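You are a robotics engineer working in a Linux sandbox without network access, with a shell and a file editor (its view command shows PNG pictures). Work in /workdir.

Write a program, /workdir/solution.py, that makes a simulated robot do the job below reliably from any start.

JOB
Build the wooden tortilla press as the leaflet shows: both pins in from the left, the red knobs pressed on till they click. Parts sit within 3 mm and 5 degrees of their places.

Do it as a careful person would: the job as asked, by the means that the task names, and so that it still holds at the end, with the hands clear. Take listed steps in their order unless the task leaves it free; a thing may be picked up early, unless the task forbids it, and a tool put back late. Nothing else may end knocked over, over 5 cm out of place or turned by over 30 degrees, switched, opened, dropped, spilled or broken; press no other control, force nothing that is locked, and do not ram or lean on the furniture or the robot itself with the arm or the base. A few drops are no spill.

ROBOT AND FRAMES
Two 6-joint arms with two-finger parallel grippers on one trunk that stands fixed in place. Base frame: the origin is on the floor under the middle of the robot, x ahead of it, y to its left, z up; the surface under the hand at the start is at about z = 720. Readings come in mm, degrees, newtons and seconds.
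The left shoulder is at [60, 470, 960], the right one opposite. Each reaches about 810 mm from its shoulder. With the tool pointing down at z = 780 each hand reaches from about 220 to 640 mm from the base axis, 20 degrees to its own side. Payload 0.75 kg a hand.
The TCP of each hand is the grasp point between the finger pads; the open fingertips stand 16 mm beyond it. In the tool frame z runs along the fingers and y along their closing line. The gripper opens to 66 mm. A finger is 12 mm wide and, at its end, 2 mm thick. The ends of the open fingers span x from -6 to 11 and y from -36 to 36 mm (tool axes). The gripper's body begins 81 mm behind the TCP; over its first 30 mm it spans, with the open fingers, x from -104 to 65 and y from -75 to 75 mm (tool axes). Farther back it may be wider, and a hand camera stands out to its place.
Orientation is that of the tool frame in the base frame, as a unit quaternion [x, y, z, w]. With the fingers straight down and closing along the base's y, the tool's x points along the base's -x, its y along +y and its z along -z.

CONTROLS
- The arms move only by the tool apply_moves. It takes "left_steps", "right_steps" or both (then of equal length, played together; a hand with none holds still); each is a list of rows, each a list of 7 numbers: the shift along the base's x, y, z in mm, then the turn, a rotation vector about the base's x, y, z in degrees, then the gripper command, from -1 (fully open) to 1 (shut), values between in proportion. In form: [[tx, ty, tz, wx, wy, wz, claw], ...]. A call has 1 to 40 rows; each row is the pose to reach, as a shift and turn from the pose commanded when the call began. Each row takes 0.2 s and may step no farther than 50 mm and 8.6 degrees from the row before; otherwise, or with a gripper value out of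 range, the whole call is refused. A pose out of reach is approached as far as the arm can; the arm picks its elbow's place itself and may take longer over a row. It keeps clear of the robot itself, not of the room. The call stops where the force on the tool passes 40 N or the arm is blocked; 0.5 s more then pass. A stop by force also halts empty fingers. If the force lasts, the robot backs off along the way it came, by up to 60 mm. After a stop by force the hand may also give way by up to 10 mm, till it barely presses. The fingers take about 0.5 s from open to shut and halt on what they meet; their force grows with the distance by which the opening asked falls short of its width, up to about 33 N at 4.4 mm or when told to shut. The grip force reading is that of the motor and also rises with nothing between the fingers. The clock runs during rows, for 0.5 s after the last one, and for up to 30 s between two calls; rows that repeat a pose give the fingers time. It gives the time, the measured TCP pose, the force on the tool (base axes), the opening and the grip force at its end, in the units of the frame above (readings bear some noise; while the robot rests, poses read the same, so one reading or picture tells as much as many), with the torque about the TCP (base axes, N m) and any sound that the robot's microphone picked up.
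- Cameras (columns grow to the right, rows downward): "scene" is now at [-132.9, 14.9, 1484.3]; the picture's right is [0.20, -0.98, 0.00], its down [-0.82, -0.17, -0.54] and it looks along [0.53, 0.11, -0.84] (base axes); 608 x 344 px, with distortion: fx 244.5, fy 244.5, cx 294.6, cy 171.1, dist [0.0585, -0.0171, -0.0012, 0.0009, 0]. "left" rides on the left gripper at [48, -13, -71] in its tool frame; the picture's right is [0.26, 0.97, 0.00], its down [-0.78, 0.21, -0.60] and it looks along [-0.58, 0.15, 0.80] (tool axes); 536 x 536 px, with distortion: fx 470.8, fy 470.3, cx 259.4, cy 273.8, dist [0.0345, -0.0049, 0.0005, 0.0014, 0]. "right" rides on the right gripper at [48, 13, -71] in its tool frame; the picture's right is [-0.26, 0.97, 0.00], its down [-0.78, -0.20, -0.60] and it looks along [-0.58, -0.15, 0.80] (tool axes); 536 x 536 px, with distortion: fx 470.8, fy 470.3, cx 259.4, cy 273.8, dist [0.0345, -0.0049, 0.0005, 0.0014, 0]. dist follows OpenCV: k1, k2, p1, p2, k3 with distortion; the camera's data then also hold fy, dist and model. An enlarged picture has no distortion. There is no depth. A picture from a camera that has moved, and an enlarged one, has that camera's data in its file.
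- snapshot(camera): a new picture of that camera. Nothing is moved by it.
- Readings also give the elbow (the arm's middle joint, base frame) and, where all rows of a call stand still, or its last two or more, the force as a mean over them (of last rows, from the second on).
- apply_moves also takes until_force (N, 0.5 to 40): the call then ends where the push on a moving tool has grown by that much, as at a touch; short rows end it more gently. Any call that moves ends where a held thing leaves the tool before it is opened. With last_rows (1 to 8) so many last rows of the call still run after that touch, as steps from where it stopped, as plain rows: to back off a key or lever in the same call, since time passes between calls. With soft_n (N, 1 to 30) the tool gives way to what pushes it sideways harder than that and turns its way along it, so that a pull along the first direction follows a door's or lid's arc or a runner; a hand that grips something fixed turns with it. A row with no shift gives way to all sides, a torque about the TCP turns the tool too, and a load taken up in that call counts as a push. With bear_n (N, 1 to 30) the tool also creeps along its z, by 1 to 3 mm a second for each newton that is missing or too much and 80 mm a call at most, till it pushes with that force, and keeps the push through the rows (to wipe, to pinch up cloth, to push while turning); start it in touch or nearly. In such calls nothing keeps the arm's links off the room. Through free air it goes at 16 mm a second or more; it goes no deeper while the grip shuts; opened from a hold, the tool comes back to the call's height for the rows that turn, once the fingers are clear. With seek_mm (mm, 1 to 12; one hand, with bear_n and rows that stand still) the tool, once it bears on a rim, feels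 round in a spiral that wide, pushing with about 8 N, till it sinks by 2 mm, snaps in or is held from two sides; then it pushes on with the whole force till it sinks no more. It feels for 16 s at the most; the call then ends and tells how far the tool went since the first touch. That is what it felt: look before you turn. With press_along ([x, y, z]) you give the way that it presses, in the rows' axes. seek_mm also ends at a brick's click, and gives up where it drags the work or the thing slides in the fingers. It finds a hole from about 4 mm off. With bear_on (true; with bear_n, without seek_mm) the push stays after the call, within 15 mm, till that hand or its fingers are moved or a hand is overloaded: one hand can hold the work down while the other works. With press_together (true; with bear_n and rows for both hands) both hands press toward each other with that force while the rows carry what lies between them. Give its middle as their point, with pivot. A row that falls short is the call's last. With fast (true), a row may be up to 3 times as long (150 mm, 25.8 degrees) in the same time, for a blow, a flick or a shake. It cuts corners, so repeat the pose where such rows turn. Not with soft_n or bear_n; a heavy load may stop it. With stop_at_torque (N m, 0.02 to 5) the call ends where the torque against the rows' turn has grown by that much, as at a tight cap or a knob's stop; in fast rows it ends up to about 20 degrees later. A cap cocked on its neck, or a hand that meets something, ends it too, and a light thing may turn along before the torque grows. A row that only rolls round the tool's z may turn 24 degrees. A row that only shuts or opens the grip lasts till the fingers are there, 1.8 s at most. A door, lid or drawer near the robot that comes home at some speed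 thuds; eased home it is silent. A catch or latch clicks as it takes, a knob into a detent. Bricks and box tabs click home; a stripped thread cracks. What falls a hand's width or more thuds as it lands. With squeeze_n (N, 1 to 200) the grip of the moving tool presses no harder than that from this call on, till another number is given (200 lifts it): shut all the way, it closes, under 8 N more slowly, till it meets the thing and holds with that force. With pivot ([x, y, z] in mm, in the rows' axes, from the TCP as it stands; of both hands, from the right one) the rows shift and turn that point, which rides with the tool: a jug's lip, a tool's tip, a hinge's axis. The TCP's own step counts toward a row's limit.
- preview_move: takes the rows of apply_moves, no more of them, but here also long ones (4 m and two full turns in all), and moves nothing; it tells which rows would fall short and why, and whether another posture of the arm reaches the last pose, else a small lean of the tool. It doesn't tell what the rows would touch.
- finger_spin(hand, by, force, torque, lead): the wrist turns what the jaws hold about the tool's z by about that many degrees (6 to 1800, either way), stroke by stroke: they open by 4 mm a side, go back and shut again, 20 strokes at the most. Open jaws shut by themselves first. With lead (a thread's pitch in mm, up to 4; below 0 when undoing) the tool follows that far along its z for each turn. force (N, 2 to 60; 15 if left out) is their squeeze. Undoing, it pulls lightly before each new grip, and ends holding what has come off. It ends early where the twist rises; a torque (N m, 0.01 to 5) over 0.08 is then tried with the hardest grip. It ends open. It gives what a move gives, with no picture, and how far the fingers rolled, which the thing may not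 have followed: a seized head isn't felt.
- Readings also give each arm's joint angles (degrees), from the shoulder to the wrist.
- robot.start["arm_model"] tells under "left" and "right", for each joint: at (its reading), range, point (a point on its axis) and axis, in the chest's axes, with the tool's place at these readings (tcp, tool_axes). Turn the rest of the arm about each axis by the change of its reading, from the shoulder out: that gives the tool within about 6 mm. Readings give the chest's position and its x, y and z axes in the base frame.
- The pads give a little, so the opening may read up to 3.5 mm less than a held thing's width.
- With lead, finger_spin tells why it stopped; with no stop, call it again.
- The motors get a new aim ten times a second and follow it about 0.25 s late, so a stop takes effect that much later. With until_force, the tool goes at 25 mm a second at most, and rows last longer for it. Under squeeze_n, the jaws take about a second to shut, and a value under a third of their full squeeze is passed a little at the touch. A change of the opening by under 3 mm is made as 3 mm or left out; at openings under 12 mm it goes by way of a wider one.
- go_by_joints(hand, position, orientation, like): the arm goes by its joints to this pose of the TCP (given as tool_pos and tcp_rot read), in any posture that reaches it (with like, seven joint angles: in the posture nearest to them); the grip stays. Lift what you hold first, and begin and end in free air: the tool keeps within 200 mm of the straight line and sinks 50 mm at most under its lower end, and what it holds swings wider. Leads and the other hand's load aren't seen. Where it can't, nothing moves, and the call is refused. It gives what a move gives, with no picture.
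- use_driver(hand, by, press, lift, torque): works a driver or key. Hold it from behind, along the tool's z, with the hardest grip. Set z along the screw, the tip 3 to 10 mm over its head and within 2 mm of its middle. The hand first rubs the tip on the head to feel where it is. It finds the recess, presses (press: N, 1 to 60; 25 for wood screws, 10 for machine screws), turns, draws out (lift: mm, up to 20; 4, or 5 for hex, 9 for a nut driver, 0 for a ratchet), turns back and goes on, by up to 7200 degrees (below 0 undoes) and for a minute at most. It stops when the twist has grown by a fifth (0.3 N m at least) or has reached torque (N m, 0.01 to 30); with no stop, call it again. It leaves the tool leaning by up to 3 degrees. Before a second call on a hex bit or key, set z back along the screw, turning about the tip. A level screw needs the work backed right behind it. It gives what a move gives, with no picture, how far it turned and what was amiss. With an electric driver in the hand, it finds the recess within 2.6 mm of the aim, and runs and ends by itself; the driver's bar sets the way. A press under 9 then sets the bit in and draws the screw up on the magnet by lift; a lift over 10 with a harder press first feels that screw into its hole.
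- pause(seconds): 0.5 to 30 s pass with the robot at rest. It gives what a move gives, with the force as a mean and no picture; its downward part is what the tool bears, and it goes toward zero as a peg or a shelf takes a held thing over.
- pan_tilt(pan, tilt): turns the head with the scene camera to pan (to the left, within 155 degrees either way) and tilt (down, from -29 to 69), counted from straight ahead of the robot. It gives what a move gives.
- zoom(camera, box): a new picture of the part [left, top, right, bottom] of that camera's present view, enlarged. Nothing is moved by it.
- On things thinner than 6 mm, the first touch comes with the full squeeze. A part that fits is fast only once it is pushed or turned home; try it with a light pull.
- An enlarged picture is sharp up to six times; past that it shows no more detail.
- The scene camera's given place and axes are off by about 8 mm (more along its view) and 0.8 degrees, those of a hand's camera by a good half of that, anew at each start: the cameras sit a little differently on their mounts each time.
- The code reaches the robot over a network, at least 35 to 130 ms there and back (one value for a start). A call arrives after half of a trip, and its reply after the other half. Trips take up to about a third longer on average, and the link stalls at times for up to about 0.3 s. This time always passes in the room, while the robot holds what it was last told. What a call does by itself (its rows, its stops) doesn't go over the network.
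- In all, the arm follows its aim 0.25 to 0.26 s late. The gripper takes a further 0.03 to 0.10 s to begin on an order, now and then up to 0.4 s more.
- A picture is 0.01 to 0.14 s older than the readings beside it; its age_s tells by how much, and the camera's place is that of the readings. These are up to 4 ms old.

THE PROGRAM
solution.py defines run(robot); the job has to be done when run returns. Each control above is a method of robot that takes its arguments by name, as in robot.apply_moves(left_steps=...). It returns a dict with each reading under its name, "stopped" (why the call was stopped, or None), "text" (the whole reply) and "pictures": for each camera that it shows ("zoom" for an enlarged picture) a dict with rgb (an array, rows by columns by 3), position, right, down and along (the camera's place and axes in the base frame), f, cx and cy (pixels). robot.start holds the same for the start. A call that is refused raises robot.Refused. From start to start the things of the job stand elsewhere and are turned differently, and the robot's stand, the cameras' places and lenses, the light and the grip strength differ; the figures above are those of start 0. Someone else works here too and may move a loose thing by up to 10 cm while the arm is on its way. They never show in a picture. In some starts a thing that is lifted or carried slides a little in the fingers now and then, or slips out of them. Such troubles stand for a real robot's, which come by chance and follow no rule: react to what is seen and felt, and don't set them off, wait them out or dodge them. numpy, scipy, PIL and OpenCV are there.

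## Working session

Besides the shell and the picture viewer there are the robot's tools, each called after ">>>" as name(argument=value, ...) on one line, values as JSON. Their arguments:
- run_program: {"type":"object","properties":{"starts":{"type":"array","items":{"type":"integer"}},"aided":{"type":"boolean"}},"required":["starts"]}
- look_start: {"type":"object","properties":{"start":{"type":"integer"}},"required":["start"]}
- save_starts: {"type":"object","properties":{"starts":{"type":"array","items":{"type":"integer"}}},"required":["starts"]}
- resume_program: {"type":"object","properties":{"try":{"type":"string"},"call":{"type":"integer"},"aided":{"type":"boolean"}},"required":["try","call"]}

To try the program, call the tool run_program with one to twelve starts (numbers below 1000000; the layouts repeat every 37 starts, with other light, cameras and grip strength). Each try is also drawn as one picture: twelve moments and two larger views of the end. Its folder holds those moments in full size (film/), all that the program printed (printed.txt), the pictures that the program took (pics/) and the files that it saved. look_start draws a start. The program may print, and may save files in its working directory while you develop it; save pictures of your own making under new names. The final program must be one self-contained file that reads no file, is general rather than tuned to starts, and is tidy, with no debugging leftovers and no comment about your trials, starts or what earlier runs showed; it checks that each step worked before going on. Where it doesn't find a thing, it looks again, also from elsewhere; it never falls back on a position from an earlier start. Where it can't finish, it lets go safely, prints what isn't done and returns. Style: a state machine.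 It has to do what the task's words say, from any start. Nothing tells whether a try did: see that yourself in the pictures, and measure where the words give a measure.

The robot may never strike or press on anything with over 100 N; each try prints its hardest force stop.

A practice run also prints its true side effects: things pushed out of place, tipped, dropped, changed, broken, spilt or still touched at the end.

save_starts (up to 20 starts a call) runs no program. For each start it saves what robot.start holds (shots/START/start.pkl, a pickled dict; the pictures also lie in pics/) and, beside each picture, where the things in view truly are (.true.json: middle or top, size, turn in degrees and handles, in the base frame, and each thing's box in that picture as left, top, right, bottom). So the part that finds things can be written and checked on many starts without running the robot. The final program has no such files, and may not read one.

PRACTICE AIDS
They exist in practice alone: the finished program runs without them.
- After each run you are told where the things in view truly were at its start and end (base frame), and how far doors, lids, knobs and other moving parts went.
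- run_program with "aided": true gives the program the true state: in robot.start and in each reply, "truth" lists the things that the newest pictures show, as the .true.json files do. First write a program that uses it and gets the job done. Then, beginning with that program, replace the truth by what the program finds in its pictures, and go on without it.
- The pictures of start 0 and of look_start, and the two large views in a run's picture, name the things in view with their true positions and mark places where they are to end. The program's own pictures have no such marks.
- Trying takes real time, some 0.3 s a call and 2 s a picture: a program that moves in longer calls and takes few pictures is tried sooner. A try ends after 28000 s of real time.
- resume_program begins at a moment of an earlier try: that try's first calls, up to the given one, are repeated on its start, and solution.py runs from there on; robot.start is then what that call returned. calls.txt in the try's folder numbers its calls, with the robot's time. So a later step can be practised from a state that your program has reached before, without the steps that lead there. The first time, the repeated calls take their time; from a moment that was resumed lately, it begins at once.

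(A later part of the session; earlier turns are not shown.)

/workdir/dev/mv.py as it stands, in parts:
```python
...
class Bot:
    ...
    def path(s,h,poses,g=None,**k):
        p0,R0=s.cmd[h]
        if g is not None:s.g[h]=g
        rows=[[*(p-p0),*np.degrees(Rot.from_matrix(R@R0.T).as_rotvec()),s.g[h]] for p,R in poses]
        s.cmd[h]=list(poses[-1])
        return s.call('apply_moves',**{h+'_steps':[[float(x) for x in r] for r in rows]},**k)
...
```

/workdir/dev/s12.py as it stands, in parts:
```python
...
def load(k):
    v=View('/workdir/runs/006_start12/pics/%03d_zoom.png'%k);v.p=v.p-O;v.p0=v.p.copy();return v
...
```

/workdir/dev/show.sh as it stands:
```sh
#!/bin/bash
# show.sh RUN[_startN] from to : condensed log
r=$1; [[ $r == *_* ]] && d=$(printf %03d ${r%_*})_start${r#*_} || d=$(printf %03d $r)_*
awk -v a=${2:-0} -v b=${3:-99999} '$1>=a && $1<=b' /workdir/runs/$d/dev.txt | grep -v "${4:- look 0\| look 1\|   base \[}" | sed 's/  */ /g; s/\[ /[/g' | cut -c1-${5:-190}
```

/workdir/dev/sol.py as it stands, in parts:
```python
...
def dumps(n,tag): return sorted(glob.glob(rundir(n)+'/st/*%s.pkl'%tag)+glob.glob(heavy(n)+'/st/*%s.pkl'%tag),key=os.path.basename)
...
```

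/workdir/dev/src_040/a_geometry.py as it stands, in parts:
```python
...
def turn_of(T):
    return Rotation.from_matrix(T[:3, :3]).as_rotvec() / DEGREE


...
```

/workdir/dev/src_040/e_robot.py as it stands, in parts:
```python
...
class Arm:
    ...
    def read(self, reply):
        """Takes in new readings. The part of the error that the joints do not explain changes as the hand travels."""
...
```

```bash
cd /workdir; grep "=====\|TROUBLE" runs/040_start34/dev.txt | tail -24 | cut -c1-100; n=$(grep "===== mate lever pin 1" runs/040_start34/dev.txt | awk '{print $1}'); dev/show.sh 40_34 $((n-22)) $((n+75)) "   base \[" 200 | head -60
```

```text
 403   595 ===== pick pressure bar 1 cpu 147
 413   629 ===== mate pressure bar 1 cpu 163
 437   656 ===== next_step pressure bar 1 cpu 169
 437   656 ===== pick lever 1 cpu 169
 448   686 ===== mate lever 1 cpu 172
 505   762 ===== next_step lever 1 cpu 199
 505   762 ===== pick lever pin 1 cpu 199
 520   805 ===== mate lever pin 1 cpu 213
 538   835   TROUBLE the lever is not where it was put
 540   840 ===== take_stock lever pin 1 cpu 226
 544   850 ===== next_step lever pin 1 cpu 227
 544   850 ===== pick lever 2 cpu 227
 601  1190   TROUBLE no lever is to be found
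 601  1190 ===== take_stock lever 1 cpu 513
 604  1211 ===== next_step lever 2 cpu 514
 604  1211 ===== pick lever 3 cpu 514
 661  1473   TROUBLE no lever is to be found
 661  1473 ===== take_stock lever 2 cpu 716
 664  1488 ===== next_step lever 3 cpu 717
 664  1488 ===== pick lever 4 cpu 717
 721  1748   TROUBLE no lever is to be found
 721  1748 ===== take_stock lever 3 cpu 924
 724  1769 ===== next_step lever 4 cpu 924
 724  1769 ===== pick lever 5 cpu 924
 498 758 grip r 38 -> 38.2
 501 758 look 0501_084 board 0.90 base 0.89 lid 0.91 lever 0.81 post 0.90 post 0.86 bar 0.89 finger 0.97 finger 0.95 finger 0.99 finger 0.79 | l 0.1/0.0 r 0.5/0.1 cpu 1.3
 505 762 look 0505_085 board 0.89 base 0.89 lid 0.91 lever 0.77 post 0.91 post 0.86 bar 0.95 pin 0.33 finger 0.94 finger 0.94 finger 0.96 finger 0.83 | l 0.1/0.0 r 0.2/0.2 cpu 1.4
 505 762 released [0.2 -0.6 64.6] [-0.1 0. -0. ]
 505 762 ===== next_step lever 1 cpu 199
 505 762 placed lever [0.2 -0.6 64.6] [-0.1 0. -0. ] misfit [-0.3 0.7 0.1]
 505 762 ===== pick lever pin 1 cpu 199
 505 762 plan pin [578.2 144.4 743.2] left cost 0.6+1.9 z [0.26, -0.27, -0.93] open 36 tip [0. 7.6 -1.4]
 506 785 travel r [327.1 -470.3 981. ] miss 7.2 1.9 q [-1. -17. 120. 1. 75. -0.]
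 507 789 travel l [568.4 203.8 773.1] miss 1.6 0.4 q [26. 43. 79. 12. 38. -78.]
 509 789 look 0509_086 board 0.82 base 0.87 lid 0.93 lever 0.65 knob 0.95 knob 0.87 block 0.94 block 1.00 bar 1.00 pin 0.77 pin 0.49 finger 0.85 finger 0.99 | l 0.5/0.3 r 0.0/0.0 cpu 0.6
 512 794 settle l 3 calls miss [1.2 0.5 0.7] ang 0.6 F [-9.3 4.8 3.1]
 518 802 settle l 5 calls miss [-0. 0. 0.8] ang 0.3 F [-0.9 1. -5. ]
 519 803 grip l 0 -> 20.8
 520 805 ===== mate lever pin 1 cpu 213
 522 805 look 0522_087 board 0.91 base 0.88 lid 0.95 lever 0.67 knob 0.92 knob 0.92 block 0.94 block 1.00 bar 1.00 pin 0.79 pin 0.82 finger 0.83 finger 0.94 | l 0.4/0.1 r 0.0/0.0 cpu 0.7
 522 805 watch True nose [303.2 182.8 -77.2] ang 2.0 sd [0.5 0.3 0.6 0.3 0.7 0.3] F [0. -1.3 -10.6] gap 20.8
 523 818 travel r [264.5 -88.8 867.2] miss 2.1 0.4 q [38. 19. 126. 87. 52. -16.]
 526 818 look 0526_088 board 0.93 base 0.91 lid 0.95 lever 0.81 knob 0.98 knob 0.88 post 0.91 post 0.91 block 0.94 block 0.98 bar 0.90 pin 0.77 pin 0.82 finger 0.78 finger 0.95 | l 0.2/0.1 r 1.0/0.4 c
 529 825 settle r 2 calls miss [0.5 0.5 0.5] ang 0.7 F [-4.9 -3.7 -2. ]
 532 825 look 0532_089 board 0.93 base 0.92 lid 0.96 lever 0.80 knob 0.98 knob 0.87 post 0.92 post 0.90 block 0.93 block 0.98 bar 0.99 pin 0.74 pin 0.81 finger 0.78 finger 0.98 | l 0.1/0.1 r 0.4/0.1 c
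 534 829 press 2 calls r miss [0.2 -0.3 -0.8] F [-8.2 -6.7 5. ]
 535 833 travel l [268.4 132.1 815.5] miss 6.6 1.0 q [48. 17. 119. 34. 39. -73.]
 536 835 settle l 1 calls miss [0.9 1.4 -0.1] ang 0.2 F [1.9 -1.9 6. ]
 538 835 look 0538_090 board 0.86 base 0.86 lid 0.91 lever 0.50 knob 0.88 post 0.92 post 0.89 block 0.86 block 0.98 bar 0.99 pin 0.78 pin 0.72 finger 0.81 finger 0.94 | l 0.9/0.4 r 0.1/0.0 cpu 0.7
 538 835 ! look_at_base the lever is not where it was put
 538 835 ! watch the lever is not where it was put
 538 835 TROUBLE the lever is not where it was put
 540 840 ===== take_stock lever pin 1 cpu 226
 541 845 travel l [328. 471.1 978.3] miss 4.5 1.0 q [0. -16. 119. -1. 76. -4.]
 542 850 travel r [327.9 -467.2 975.9] miss 3.3 0.9 q [-0. -16. 120. 0. 75. 1.]
 543 850 look 0543_091 board 0.97 | l 0.0/0.0 r 0.0/0.0 cpu 0.2
 544 850 look 0544_092 board 0.88 base 0.88 lid 0.86 knob 0.75 knob 0.89 post 0.94 post 0.88 block 0.94 block 1.00 bar 0.86 pin 0.76 | l 0.0/0.0 r 0.0/0.0 cpu 0.7
 544 850 ===== next_step lever pin 1 cpu 227
 544 850 placed pressure bar [-11.3 -0.7 45.9] [-1.4 -0. 0.9] misfit [0.4 1.2 1.7]
 544 850 ===== pick lever 2 cpu 227
 545 850 look 0545_093 board 0.90 base 0.89 lid 0.89 knob 0.78 knob 0.84 post 0.98 post 0.87 block 0.95 block 1.00 bar 0.87 pin 0.75 | l 0.0/0.0 r 0.0/0.0 cpu 0.4
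 546 858 travel l [262.6 36.4 983.1] miss 5.4 0.7 q [62. 21. 72. 7. 82. 26.]
 548 858 look 0548_094 board 0.86 base 0.86 lid 0.87 knob 0.72 knob 0.82 post 0.97 post 0.78 block 0.93 block 0.93 bar 0.79 pin 0.82 pin 0.69 finger 0.82 finger 0.92 | l 1.1/0.5 r 0.1/0.0 cpu 0.9
 549 878 travel l [323.3 144.9 942.2] miss 6.6 0.8 q [32. 13. 102. 42. 71. -20.]
 551 878 look 0551_095 board 0.87 base 0.87 lid 0.84 knob 0.75 knob 0.86 post 0.93 post 0.84 block 0.94 block 0.96 bar 0.80 pin 0.79 pin 0.57 finger 0.80 finger 0.94 | l 1.0/0.1 r 0.1/0.0 cpu 1.1
 552 901 travel l [196.6 -2.8 962.7] miss 2.8 0.7 q [79. 26. 69. -11. 83. 45.]
 554 901 look 0554_096 board 0.84 base 0.84 lid 0.87 knob 0.76 knob 0.87 post 0.91 post 0.68 block 0.96 bar 1.00 pin 0.87 pin 0.70 finger 0.81 finger 0.96 | l 0.8/0.4 r 0.1/0.0 cpu 0.9
 555 924 travel l [450.8 364.8 984.1] miss 3.0 0.4 q [11. 13. 85. 8. 86. -25.]
 557 924 look 0557_097 board 0.95 base 0.90 lid 1.00 block 1.00 pin 0.64 pin 0.62 finger 0.83 finger 0.98 | l 0.9/0.1 r 0.1/0.0 cpu 0.8
 558 943 travel l [511.4 474. 947.5] miss 3.4 0.3 q [-8. 31. 66. 18. 99. -73.]
 560 943 look 0560_098 board 0.96 base 0.90 lid 1.00 block 1.00 pin 0.67 pin 0.68 finger 0.82 finger 0.98 | l 0.9/0.3 r 0.2/0.0 cpu 0.8
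 561 963 travel l [329.5 469. 982.2] miss 8.5 0.7 q [1. -16. 118. -1. 77. -4.]
 562 966 travel r [428.3 -337.1 987.8] miss 1.4 0.1 q [15. 9. 90. 9. 84. -16.]
 564 966 look 0564_099 board 0.90 base 0.89 lid 0.94 knob 0.73 knob 0.92 post 0.86 post 0.93 block 0.91 block 0.99 bar 0.85 pin 0.79 | l 0.1/0.0 r 0.6/0.3 cpu 0.6
 565 979 travel r [493.3 -444. 944.7] miss 4.6 0.2 q [-11. 34. 68. 30. 105. -39.]
 567 979 look 0567_100 board 0.88 base 0.86 lid 0.96 knob 0.81 knob 0.87 post 0.92 post 0.93 block 0.90 block 1.00 bar 0.84 pin 0.81 | l 0.1/0.0 r 0.5/0.4 cpu 0.8
 568 995 travel r [326.7 -470. 974.3] miss 0.6 0.3 q [-1. -15. 120. 0. 76. 1.]
 569 999 travel l [231.9 202.6 977.1] miss 2.3 0.5 q [52. -9. 113. 9. 72. 14.]
 571 999 look 0571_101 board 0.89 base 0.88 lid 0.88 knob 0.85 post 0.87 post 0.87 block 0.90 block 0.99 bar 0.88 pin 0.80 pin 0.69 finger 0.86 finger 0.93 | l 0.8/0.3 r 0.0/0.0 cpu 1.0
 572 1021 travel l [290.8 311.6 935.1] miss 4.2 0.7 q [8. -1. 123. 36. 79. -41.]
 574 1021 look 0574_102 board 0.88 base 0.87 lid 0.85 knob 0.85 post 0.87 post 0.85 block 0.90 block 1.00 bar 0.83 pin 0.78 pin 0.54 finger 0.80 finger 0.96 | l 0.8/0.2 r 0.1/0.0 cpu 0.9
 575 1041 travel l [330.1 470.6 978.9] miss 5.7 0.8 q [1. -15. 118. -1. 76. -4.]
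 576 1044 travel r [225.2 -290.1 979.2] miss 4.0 0.5 q [38. -21. 125. 11. 76. 7.]
 578 1044 look 0578_103 board 0.89 base 0.88 lid 0.87 knob 0.91 post 0.96 post 0.86 block 0.89 block 1.00 bar 0.86 pin 0.80 | l 0.0/0.0 r 0.7/0.4 cpu 0.6
```

```bash
cd /workdir; cat > /tmp/m.py <<'E'
import cv2,numpy as np,sys
run=sys.argv[1]
ims=[cv2.imread(f'/tmp/heavy/{run}/ov/{t}.jpg') for t in sys.argv[2:]]
w=max(i.shape[1] for i in ims)
cv2.imwrite('/tmp/m.png',np.vstack([np.pad(i,((0,0),(0,w-i.shape[1]),(0,0))) for i in ims]))
E
python3 /tmp/m.py 040_start34 0532_089 0538_090 0544_092; sed -n 532,541p runs/040_start34/calls.txt
```

```text
532 824.9 s zoom
533 827.4 s apply_moves
534 828.7 s apply_moves
535 833.2 s apply_moves
536 834.6 s apply_moves
537 834.8 s zoom
538 834.9 s zoom
539 838.8 s apply_moves
540 840.0 s apply_moves
541 845.4 s apply_moves
```

View /tmp/m.png

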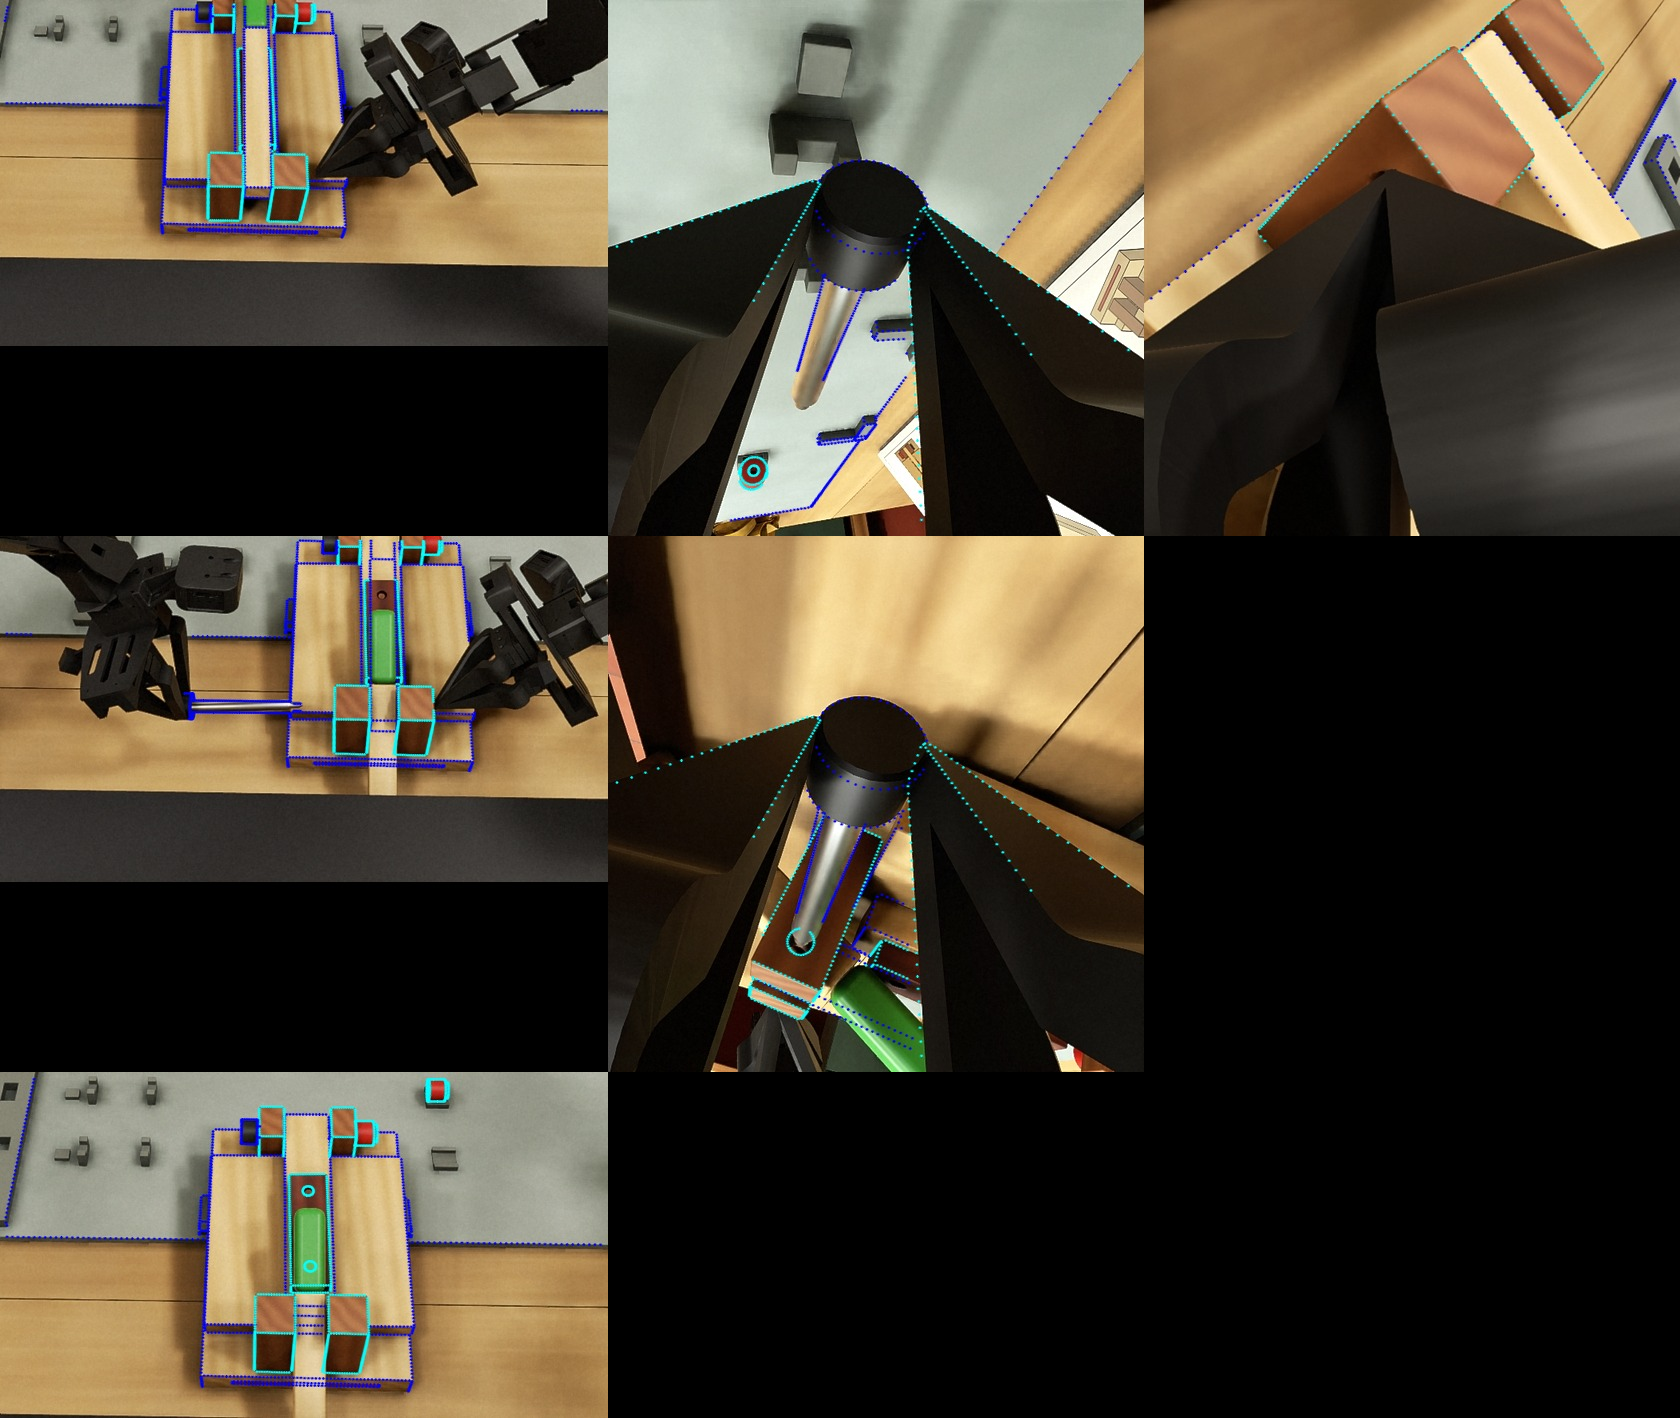

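```bash
cd /workdir/dev; cat > t_creep.py <<'E'
from sol import *
import sys
for d in sorted(glob.glob('/workdir/runs/037_*')+glob.glob('/workdir/runs/040_*')):
    r=os.path.basename(d); n='%d_%s'%(int(r[:3]),r.split('start')[1])
    L=open(d+'/dev.txt').read().split('\n')
    a=[int(l.split()[0]) for l in L if '===== mate lever pin 1' in l]
    if not a: continue
    fs=[f for f in dumps(n,'look*') if a[0]<=int(os.path.basename(f)[4:8])<=a[0]+48][:8]
    out=[]
    for f in fs:
        job=pickle.load(open(f,'rb'))[0]
        lev=[p for p in job.bench.parts if p.kind=='lever'][0]
        out.append('%.1f'%lev.local[0,3])
    print(r,'tilt %.1f'%turn_of(job.base.local)[1],*out)
E
python3 t_creep.py; grep -n '"lever"' ../src/b_shapes.py; grep -n -A6 'def lever' ../src/b_shapes.py
```

```text
037_start57 tilt -5.3 1.3 1.2 1.3 1.3 1.1 1.1 0.9 0.9
037_start62 tilt -5.0 1.0 1.0 0.9 1.3 1.3 1.2 1.2 2.0
037_start74 tilt -4.9 0.9 0.8 0.8 1.0 1.0 1.0 1.0 0.9
037_start75 tilt -5.1 0.3 0.3 0.4 0.5 0.4 0.4 0.4 0.6
037_start77 tilt -6.8 0.5 0.5 0.5 0.5 0.5 0.6 0.4 0.2
037_start82 tilt -5.3 1.1 1.0 1.0 0.9 0.8 0.8 0.7 1.3
037_start85 tilt -4.5 -7.1 -7.6 -7.7 -7.1 -7.1 -7.1 -7.1 -7.1
037_start87 tilt -5.2 0.5 0.5 0.2 0.6 0.6 0.7 0.7 1.1
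037_start88 tilt -5.0 1.5 1.5 1.5 1.4 1.4 1.5 2.0 2.7
037_start91 tilt -5.1 1.1 1.1 1.2 1.3 1.3 1.3 1.4 1.3
037_start92 tilt -6.5 1.1 1.1 1.2 1.2 1.1 1.1 1.2 1.2
040_start113 tilt -6.5 1.3 1.2 1.3 1.3 1.4 1.4 1.4 1.8
040_start30 tilt -6.8 1.4 1.3 1.4 1.5 1.4 1.4 1.3 1.4
040_start31 tilt -5.2 0.5 0.5 0.2 0.4 0.5 0.5 0.4 0.4
040_start32 tilt -7.5 0.5 0.5 0.5 0.5 0.5 0.5 0.3
040_start33 tilt -6.8 -1.7 -1.7 -1.6 -1.6 -1.6 -1.6 -1.4 -1.4
040_start34 tilt -6.8 0.2 0.1 0.2 0.2 0.3 0.3 0.3 0.3
040_start36 tilt -5.0 0.7 0.6 0.7 0.6 0.4 0.4 0.6 1.0
040_start80 tilt -7.0 1.3 1.2 1.3 1.3 1.2 1.2 1.3 1.2
040_start83 tilt -5.2 1.6 1.8 1.8 1.8 1.9 1.9 1.9 1.4
040_start89 tilt -6.7 0.4 0.4 0.4 0.4 0.2 0.2 0.3 0.3
040_start93 tilt -6.8 0.4 0.3 0.3 0.4 0.4 0.3 0.2 0.3
142:STOCK = {"lid": [(0.7, -330.3, 0)], "lever": [(1, -195, 12)], "knob": [(40, -125.5, 14), (-40, -125.5, 14)],
236:    "post": upright_shape(15, 80.2, POST_HOLE, (7, 10)), "lid": lid_shape(), "lever": lever_shape(), "bar": bar_shape(),
191:def lever_shape():
192-    shape = Shape(3.0).box((-115, -12, -12), (49.3, 12, 12), 1.9)
193-    shape.box((49.3, -12, -12), (115, 12, 12), 5.0, without=[-X])
194-    return shape.ring(LEVER_HOLE + 12 * Y, Y, 6).ring(LEVER_HOLE - 12 * Y, -Y, 6)
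195-
196-
197-def bar_shape():
```

```bash
cd /workdir; for s in 32 33 83; do echo "--- $s"; grep -B6 -A3 "STOP" runs/040_start$s/dev.txt | grep -v "  base \[" | sed 's/  */ /g' | cut -c1-170; done; echo; grep -m1 -B8 -A22 "TROUBLE" runs/040_start93/dev.txt | grep -v "  base \[\|settle" | sed 's/  */ /g' | cut -c1-200
```

```text
--- 32
 376 579 settle r 0 calls miss [ 0.2 0.1 -0.5] ang 0.1 F [-13.9 -12.8 3.1]
 378 583 press 2 calls r miss [-0.9 -2.2 -1.4] F [-15.4 -15. 1.1]
 379 584 press 1 calls r miss [-1.7 0.5 0.6] F [-17.3 -19.1 2.7]
 382 584 look 0382_068 board 0.90 base 0.88 lid 0.97 lever 0.93 knob 0.91 block 0.83 block 0.87 pin 0.83 pin 0.73 finger 0.72 finger 0.84 | l 0.0/0.0 r 0.4/0.1 cpu 0.9
 382 584 watch True nose [ 1.5 -5.4 -0.3] ang 0.5 sd [0.2 0.2 0.2 0.6 0.7 0.3] F [-17.3 -19.1 2.7] gap 20.4
 387 591 STOP stopped in row 4 (right hand): the force on the tool passed its limit at 40 N (the readings are from after the stop); the commanded pose is now the me
 387 591 SOUND heard: snap
 391 596 grip r 36 -> 35.4
 395 598 look 0395_069 board 0.85 base 0.81 lid 0.70 lever 0.85 knob 0.91 post 1.00 post 1.00 block 0.83 block 0.85 pin 0.84 pin 0.84 finger 0.83 finger 0.85 | l 0.3/0.2 
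--- 33
 725 1151 look 0725_134 board 0.87 base 0.86 lid 0.87 lever 0.79 knob 0.88 knob 0.94 post 0.80 post 0.92 block 0.94 block 0.95 bar 0.92 pin 0.79 pin 0.79 | l 0.0/0.0 r 0.
 726 1154 press 1 calls l miss [ 0.2 1.5 -0.6] F [-9.7 4.8 -0.4] r miss [-1.5 1.6 1. ] F [-11.3 -13.4 11.4]
 727 1154 look 0727_135 board 0.95 | l 0.0/0.0 r 0.0/0.0 cpu 0.3
 728 1154 look 0728_136 board 0.90 base 0.89 lid 0.89 lever 0.92 knob 0.94 knob 0.92 post 0.89 post 0.91 block 0.96 block 0.97 bar 0.92 pin 0.81 pin 0.80 | l 0.0/0.0 r 0.
 731 1159 STOP stopped in row 4 (right hand): the force on the tool passed its limit at 40 N (the readings are from after the stop); the commanded pose is now the me
 733 1160 press 5 calls l miss [2.6 1.9 1.9] F [-2.1 1.6 2.4] r miss [2. 2.2 2. ] F [-1.2 1. -1.9]
 734 1160 look 0734_137 board 0.92 | l 0.0/0.0 r 0.0/0.0 cpu 0.3
 735 1160 look 0735_138 board 0.91 base 0.91 lid 0.89 lever 0.93 knob 0.94 knob 0.92 post 0.91 post 0.96 block 0.97 block 0.95 bar 0.95 pin 0.80 pin 0.81 | l 0.0/0.0 r 0.
--- 83
 185 306 grip r 0 -> 39.8
 186 308 ===== mate lid 1 cpu 86
 188 308 look 0188_035 board 0.88 lid 0.96 lever 0.86 knob 0.85 knob 0.86 finger 0.72 finger 0.65 | l 0.1/0.0 r 0.2/0.2 cpu 0.4
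 188 308 watch True nose [ 185. -337.4 -30.3] ang 5.9 sd [0.5 0.4 0.8 0.2 0.1 0.1] F [ 2.6 0.7 -13.1] gap 39.8
 189 312 travel l [425.1 146.1 889.1] miss 9.3 1.1 q [ 24. 33. 81. 44. 78. -48.]
 190 314 STOP stopped in row 5 (right hand): the held thing left the tool; the commanded pose is now the measured one
 192 316 ! travel the right hand met something on its way
 192 316 TROUBLE the right hand met something on its way
 192 316 ===== take_stock lid 1 cpu 87

 202 322 watch True nose [-0.1 -1.1 48.1] ang 0.7 sd [0.3 0.3 0.3 0.2 0.2 0.2] F [ -6.4 -18.1 -1. ] gap 39.8
 208 331 press 1 calls r miss [ 1.1 -0.1 1.2] F [-4. -7.7 0.9]
 209 332 press 1 calls r miss [1.5 1.4 3. ] F [ -8.2 -18.5 -1.6]
 210 334 press 1 calls r miss [1.1 0.8 3. ] F [ -8.7 -15.7 0.3]
 213 334 look 0213_039 board 0.87 base 0.86 lid 0.93 lever 0.75 knob 1.00 block 0.55 block 0.91 pin 0.74 pin 0.90 finger 0.88 finger 0.81 finger 0.83 finger 0.70 | l 0.1/0.0 r 0.4/0.0 cpu 0.8
 213 334 ! look_at_base the block is not where it was put
 213 334 ! watch the block is not where it was put
 213 334 TROUBLE the block is not where it was put
 214 338 ===== take_stock lid 1 cpu 89
 215 342 travel l [326.8 472.7 973.8] miss 2.7 0.4 q [ -1. -15. 120. 1. 75. -1.]
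 216 348 travel r [ 329.4 -470.5 984.4] miss 10.6 1.9 q [ 1. -16. 119. -4. 76. 2.]
 217 348 look 0217_040 board 0.93 | l 0.0/0.0 r 0.0/0.0 cpu 0.2
 218 348 look 0218_041 board 0.89 base 0.93 lever 0.90 knob 0.89 knob 0.88 post 0.95 post 0.97 block 0.93 pin 0.61 pin 0.86 | l 0.0/0.0 r 0.0/0.0 cpu 0.3
 218 348 ===== next_step lid 1 cpu 89
 218 348 placed left lever post [-99.9 27.3 0.3] [-0.3 -0. 0.3] misfit [0.3 0.3 0.4]
 218 348 ===== pick right hinge block 2 cpu 89
 219 348 look 0219_042 board 0.86 base 0.89 lever 0.89 knob 0.89 knob 0.84 post 0.95 post 1.00 block 0.88 pin 0.61 pin 0.79 | l 0.0/0.0 r 0.0/0.0 cpu 0.2
 219 348 plan block [461.4 -18. 797.1] left cost 0.7+0.0 z [0.12, -0.5, -0.86] open 46 tip [ 0. -5.5 18.5]
 220 358 travel l [455.3 -1.6 836.4] miss 0.9 0.3 q [ 44. 42. 71. 26. 42. -63.]
 222 358 look 0222_043 board 0.87 base 0.92 lever 0.86 knob 0.93 knob 0.88 post 1.00 post 1.00 block 0.81 block 0.83 pin 0.59 pin 0.74 finger 0.85 finger 0.98 | l 0.7/0.1 r 0.1/0.0 cpu 0.5
 222 358 ===== pick right hinge block 3 cpu 93
 222 358 ===== next_step right hinge block 3 cpu 93
 222 358 placed right hinge block [ 99.4 -31. 1.3] [-0.1 -0.7 -0.1] misfit [1.3 0.7 0.7]
 222 358 ===== mate lid 2 cpu 93
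 223 365 travel l [328.2 470.5 974.2] miss 1.1 0.4 q [ -1. -15. 119. 2. 75. -1.]
 225 365 look 0225_044 board 1.00 lid 0.93 finger 0.92 finger 0.66 | l 0.2/0.1 r 2.7/0.1 cpu 0.4
 225 365 watch True nose [ -28.6 -483.7 165.9] ang 19.4 sd [0.7 0.5 0.9 0.1 0.1 0.1] F [ 7.7 0.8 -4.7] gap 39.8
```

```bash
cd /workdir; ls; wc -l src/*; du -sh /workdir; cat dev/build.sh dev/fresh.sh dev/res.sh dev/show.sh dev/stash.sh
```

```text
__pycache__
dev
mont.py
pics
runs
shots
solution.py
src
start0
t1.py
t2.py
t3.py
tab.py
   150 src/a_geometry.py
   245 src/b_shapes.py
   364 src/c_vision.py
    87 src/d_search.py
   477 src/e_robot.py
   261 src/f_bench.py
   197 src/g_grasps.py
   938 src/h_job.py
    64 src/z_dev.py
  2783 total
863M	/workdir
#!/bin/bash
# build.sh extra.py : sections + harness + an experiment
cd /workdir; cat src/[a-y]_*.py src/z_dev.py "$@" > solution.py; python3 -m py_compile solution.py && wc -l solution.py
#!/bin/bash
cd /workdir; echo "_CFG['stop'] = lambda s, name: s.attempts.get((s.state, s.step), 0) > 4 and name not in ('next_step','take_stock','return_base','true_up')" > dev/cfg.py; dev/build.sh dev/x4.py dev/cfg.py
#!/bin/bash
# res.sh RUN CALL_STATE [stop-expression] [fix-body]
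cd /workdir; r=$1; [[ $r == *_* ]] && d=$(printf %03d ${r%_*})_start${r#*_} || d=$(printf %03d $r)_*; f=$(ls /workdir/runs/$d/st/state$2*.pkl | head -1); echo $f
cat > dev/cfg.py <<EOT
_CFG['stop'] = lambda s, name: (s.attempts.get((s.state, s.step), 0) > 3 and name not in ('next_step', 'take_stock', 'return_base', 'true_up')) or (${3:-False})
_CFG['resume'] = '$f'
def _fix(job):
    ${4:-pass}
_CFG['fix'] = _fix
EOT
dev/build.sh dev/x4.py dev/cfg.py
#!/bin/bash
# show.sh RUN[_startN] from to : condensed log
r=$1; [[ $r == *_* ]] && d=$(printf %03d ${r%_*})_start${r#*_} || d=$(printf %03d $r)_*
awk -v a=${2:-0} -v b=${3:-99999} '$1>=a && $1<=b' /workdir/runs/$d/dev.txt | grep -v "${4:- look 0\| look 1\|   base \[}" | sed 's/  */ /g; s/\[ /[/g' | cut -c1-${5:-190}
#!/bin/bash
# moves the heavy look dumps and overlays out of /workdir
for d in /workdir/runs/*_start*; do n=$(basename $d); mkdir -p /tmp/heavy/$n/st
  ls $d/st/look* >/dev/null 2>&1 && mv $d/st/look* /tmp/heavy/$n/st/
  [ -d $d/ov ] && [ ! -L $d/ov ] && { rm -rf /tmp/heavy/$n/ov; mv $d/ov /tmp/heavy/$n/; }
  [ -d $d/pics ] && [ ! -L $d/pics ] && { rm -rf /tmp/heavy/$n/pics; mv $d/pics /tmp/heavy/$n/; }
done; du -sh /workdir
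```

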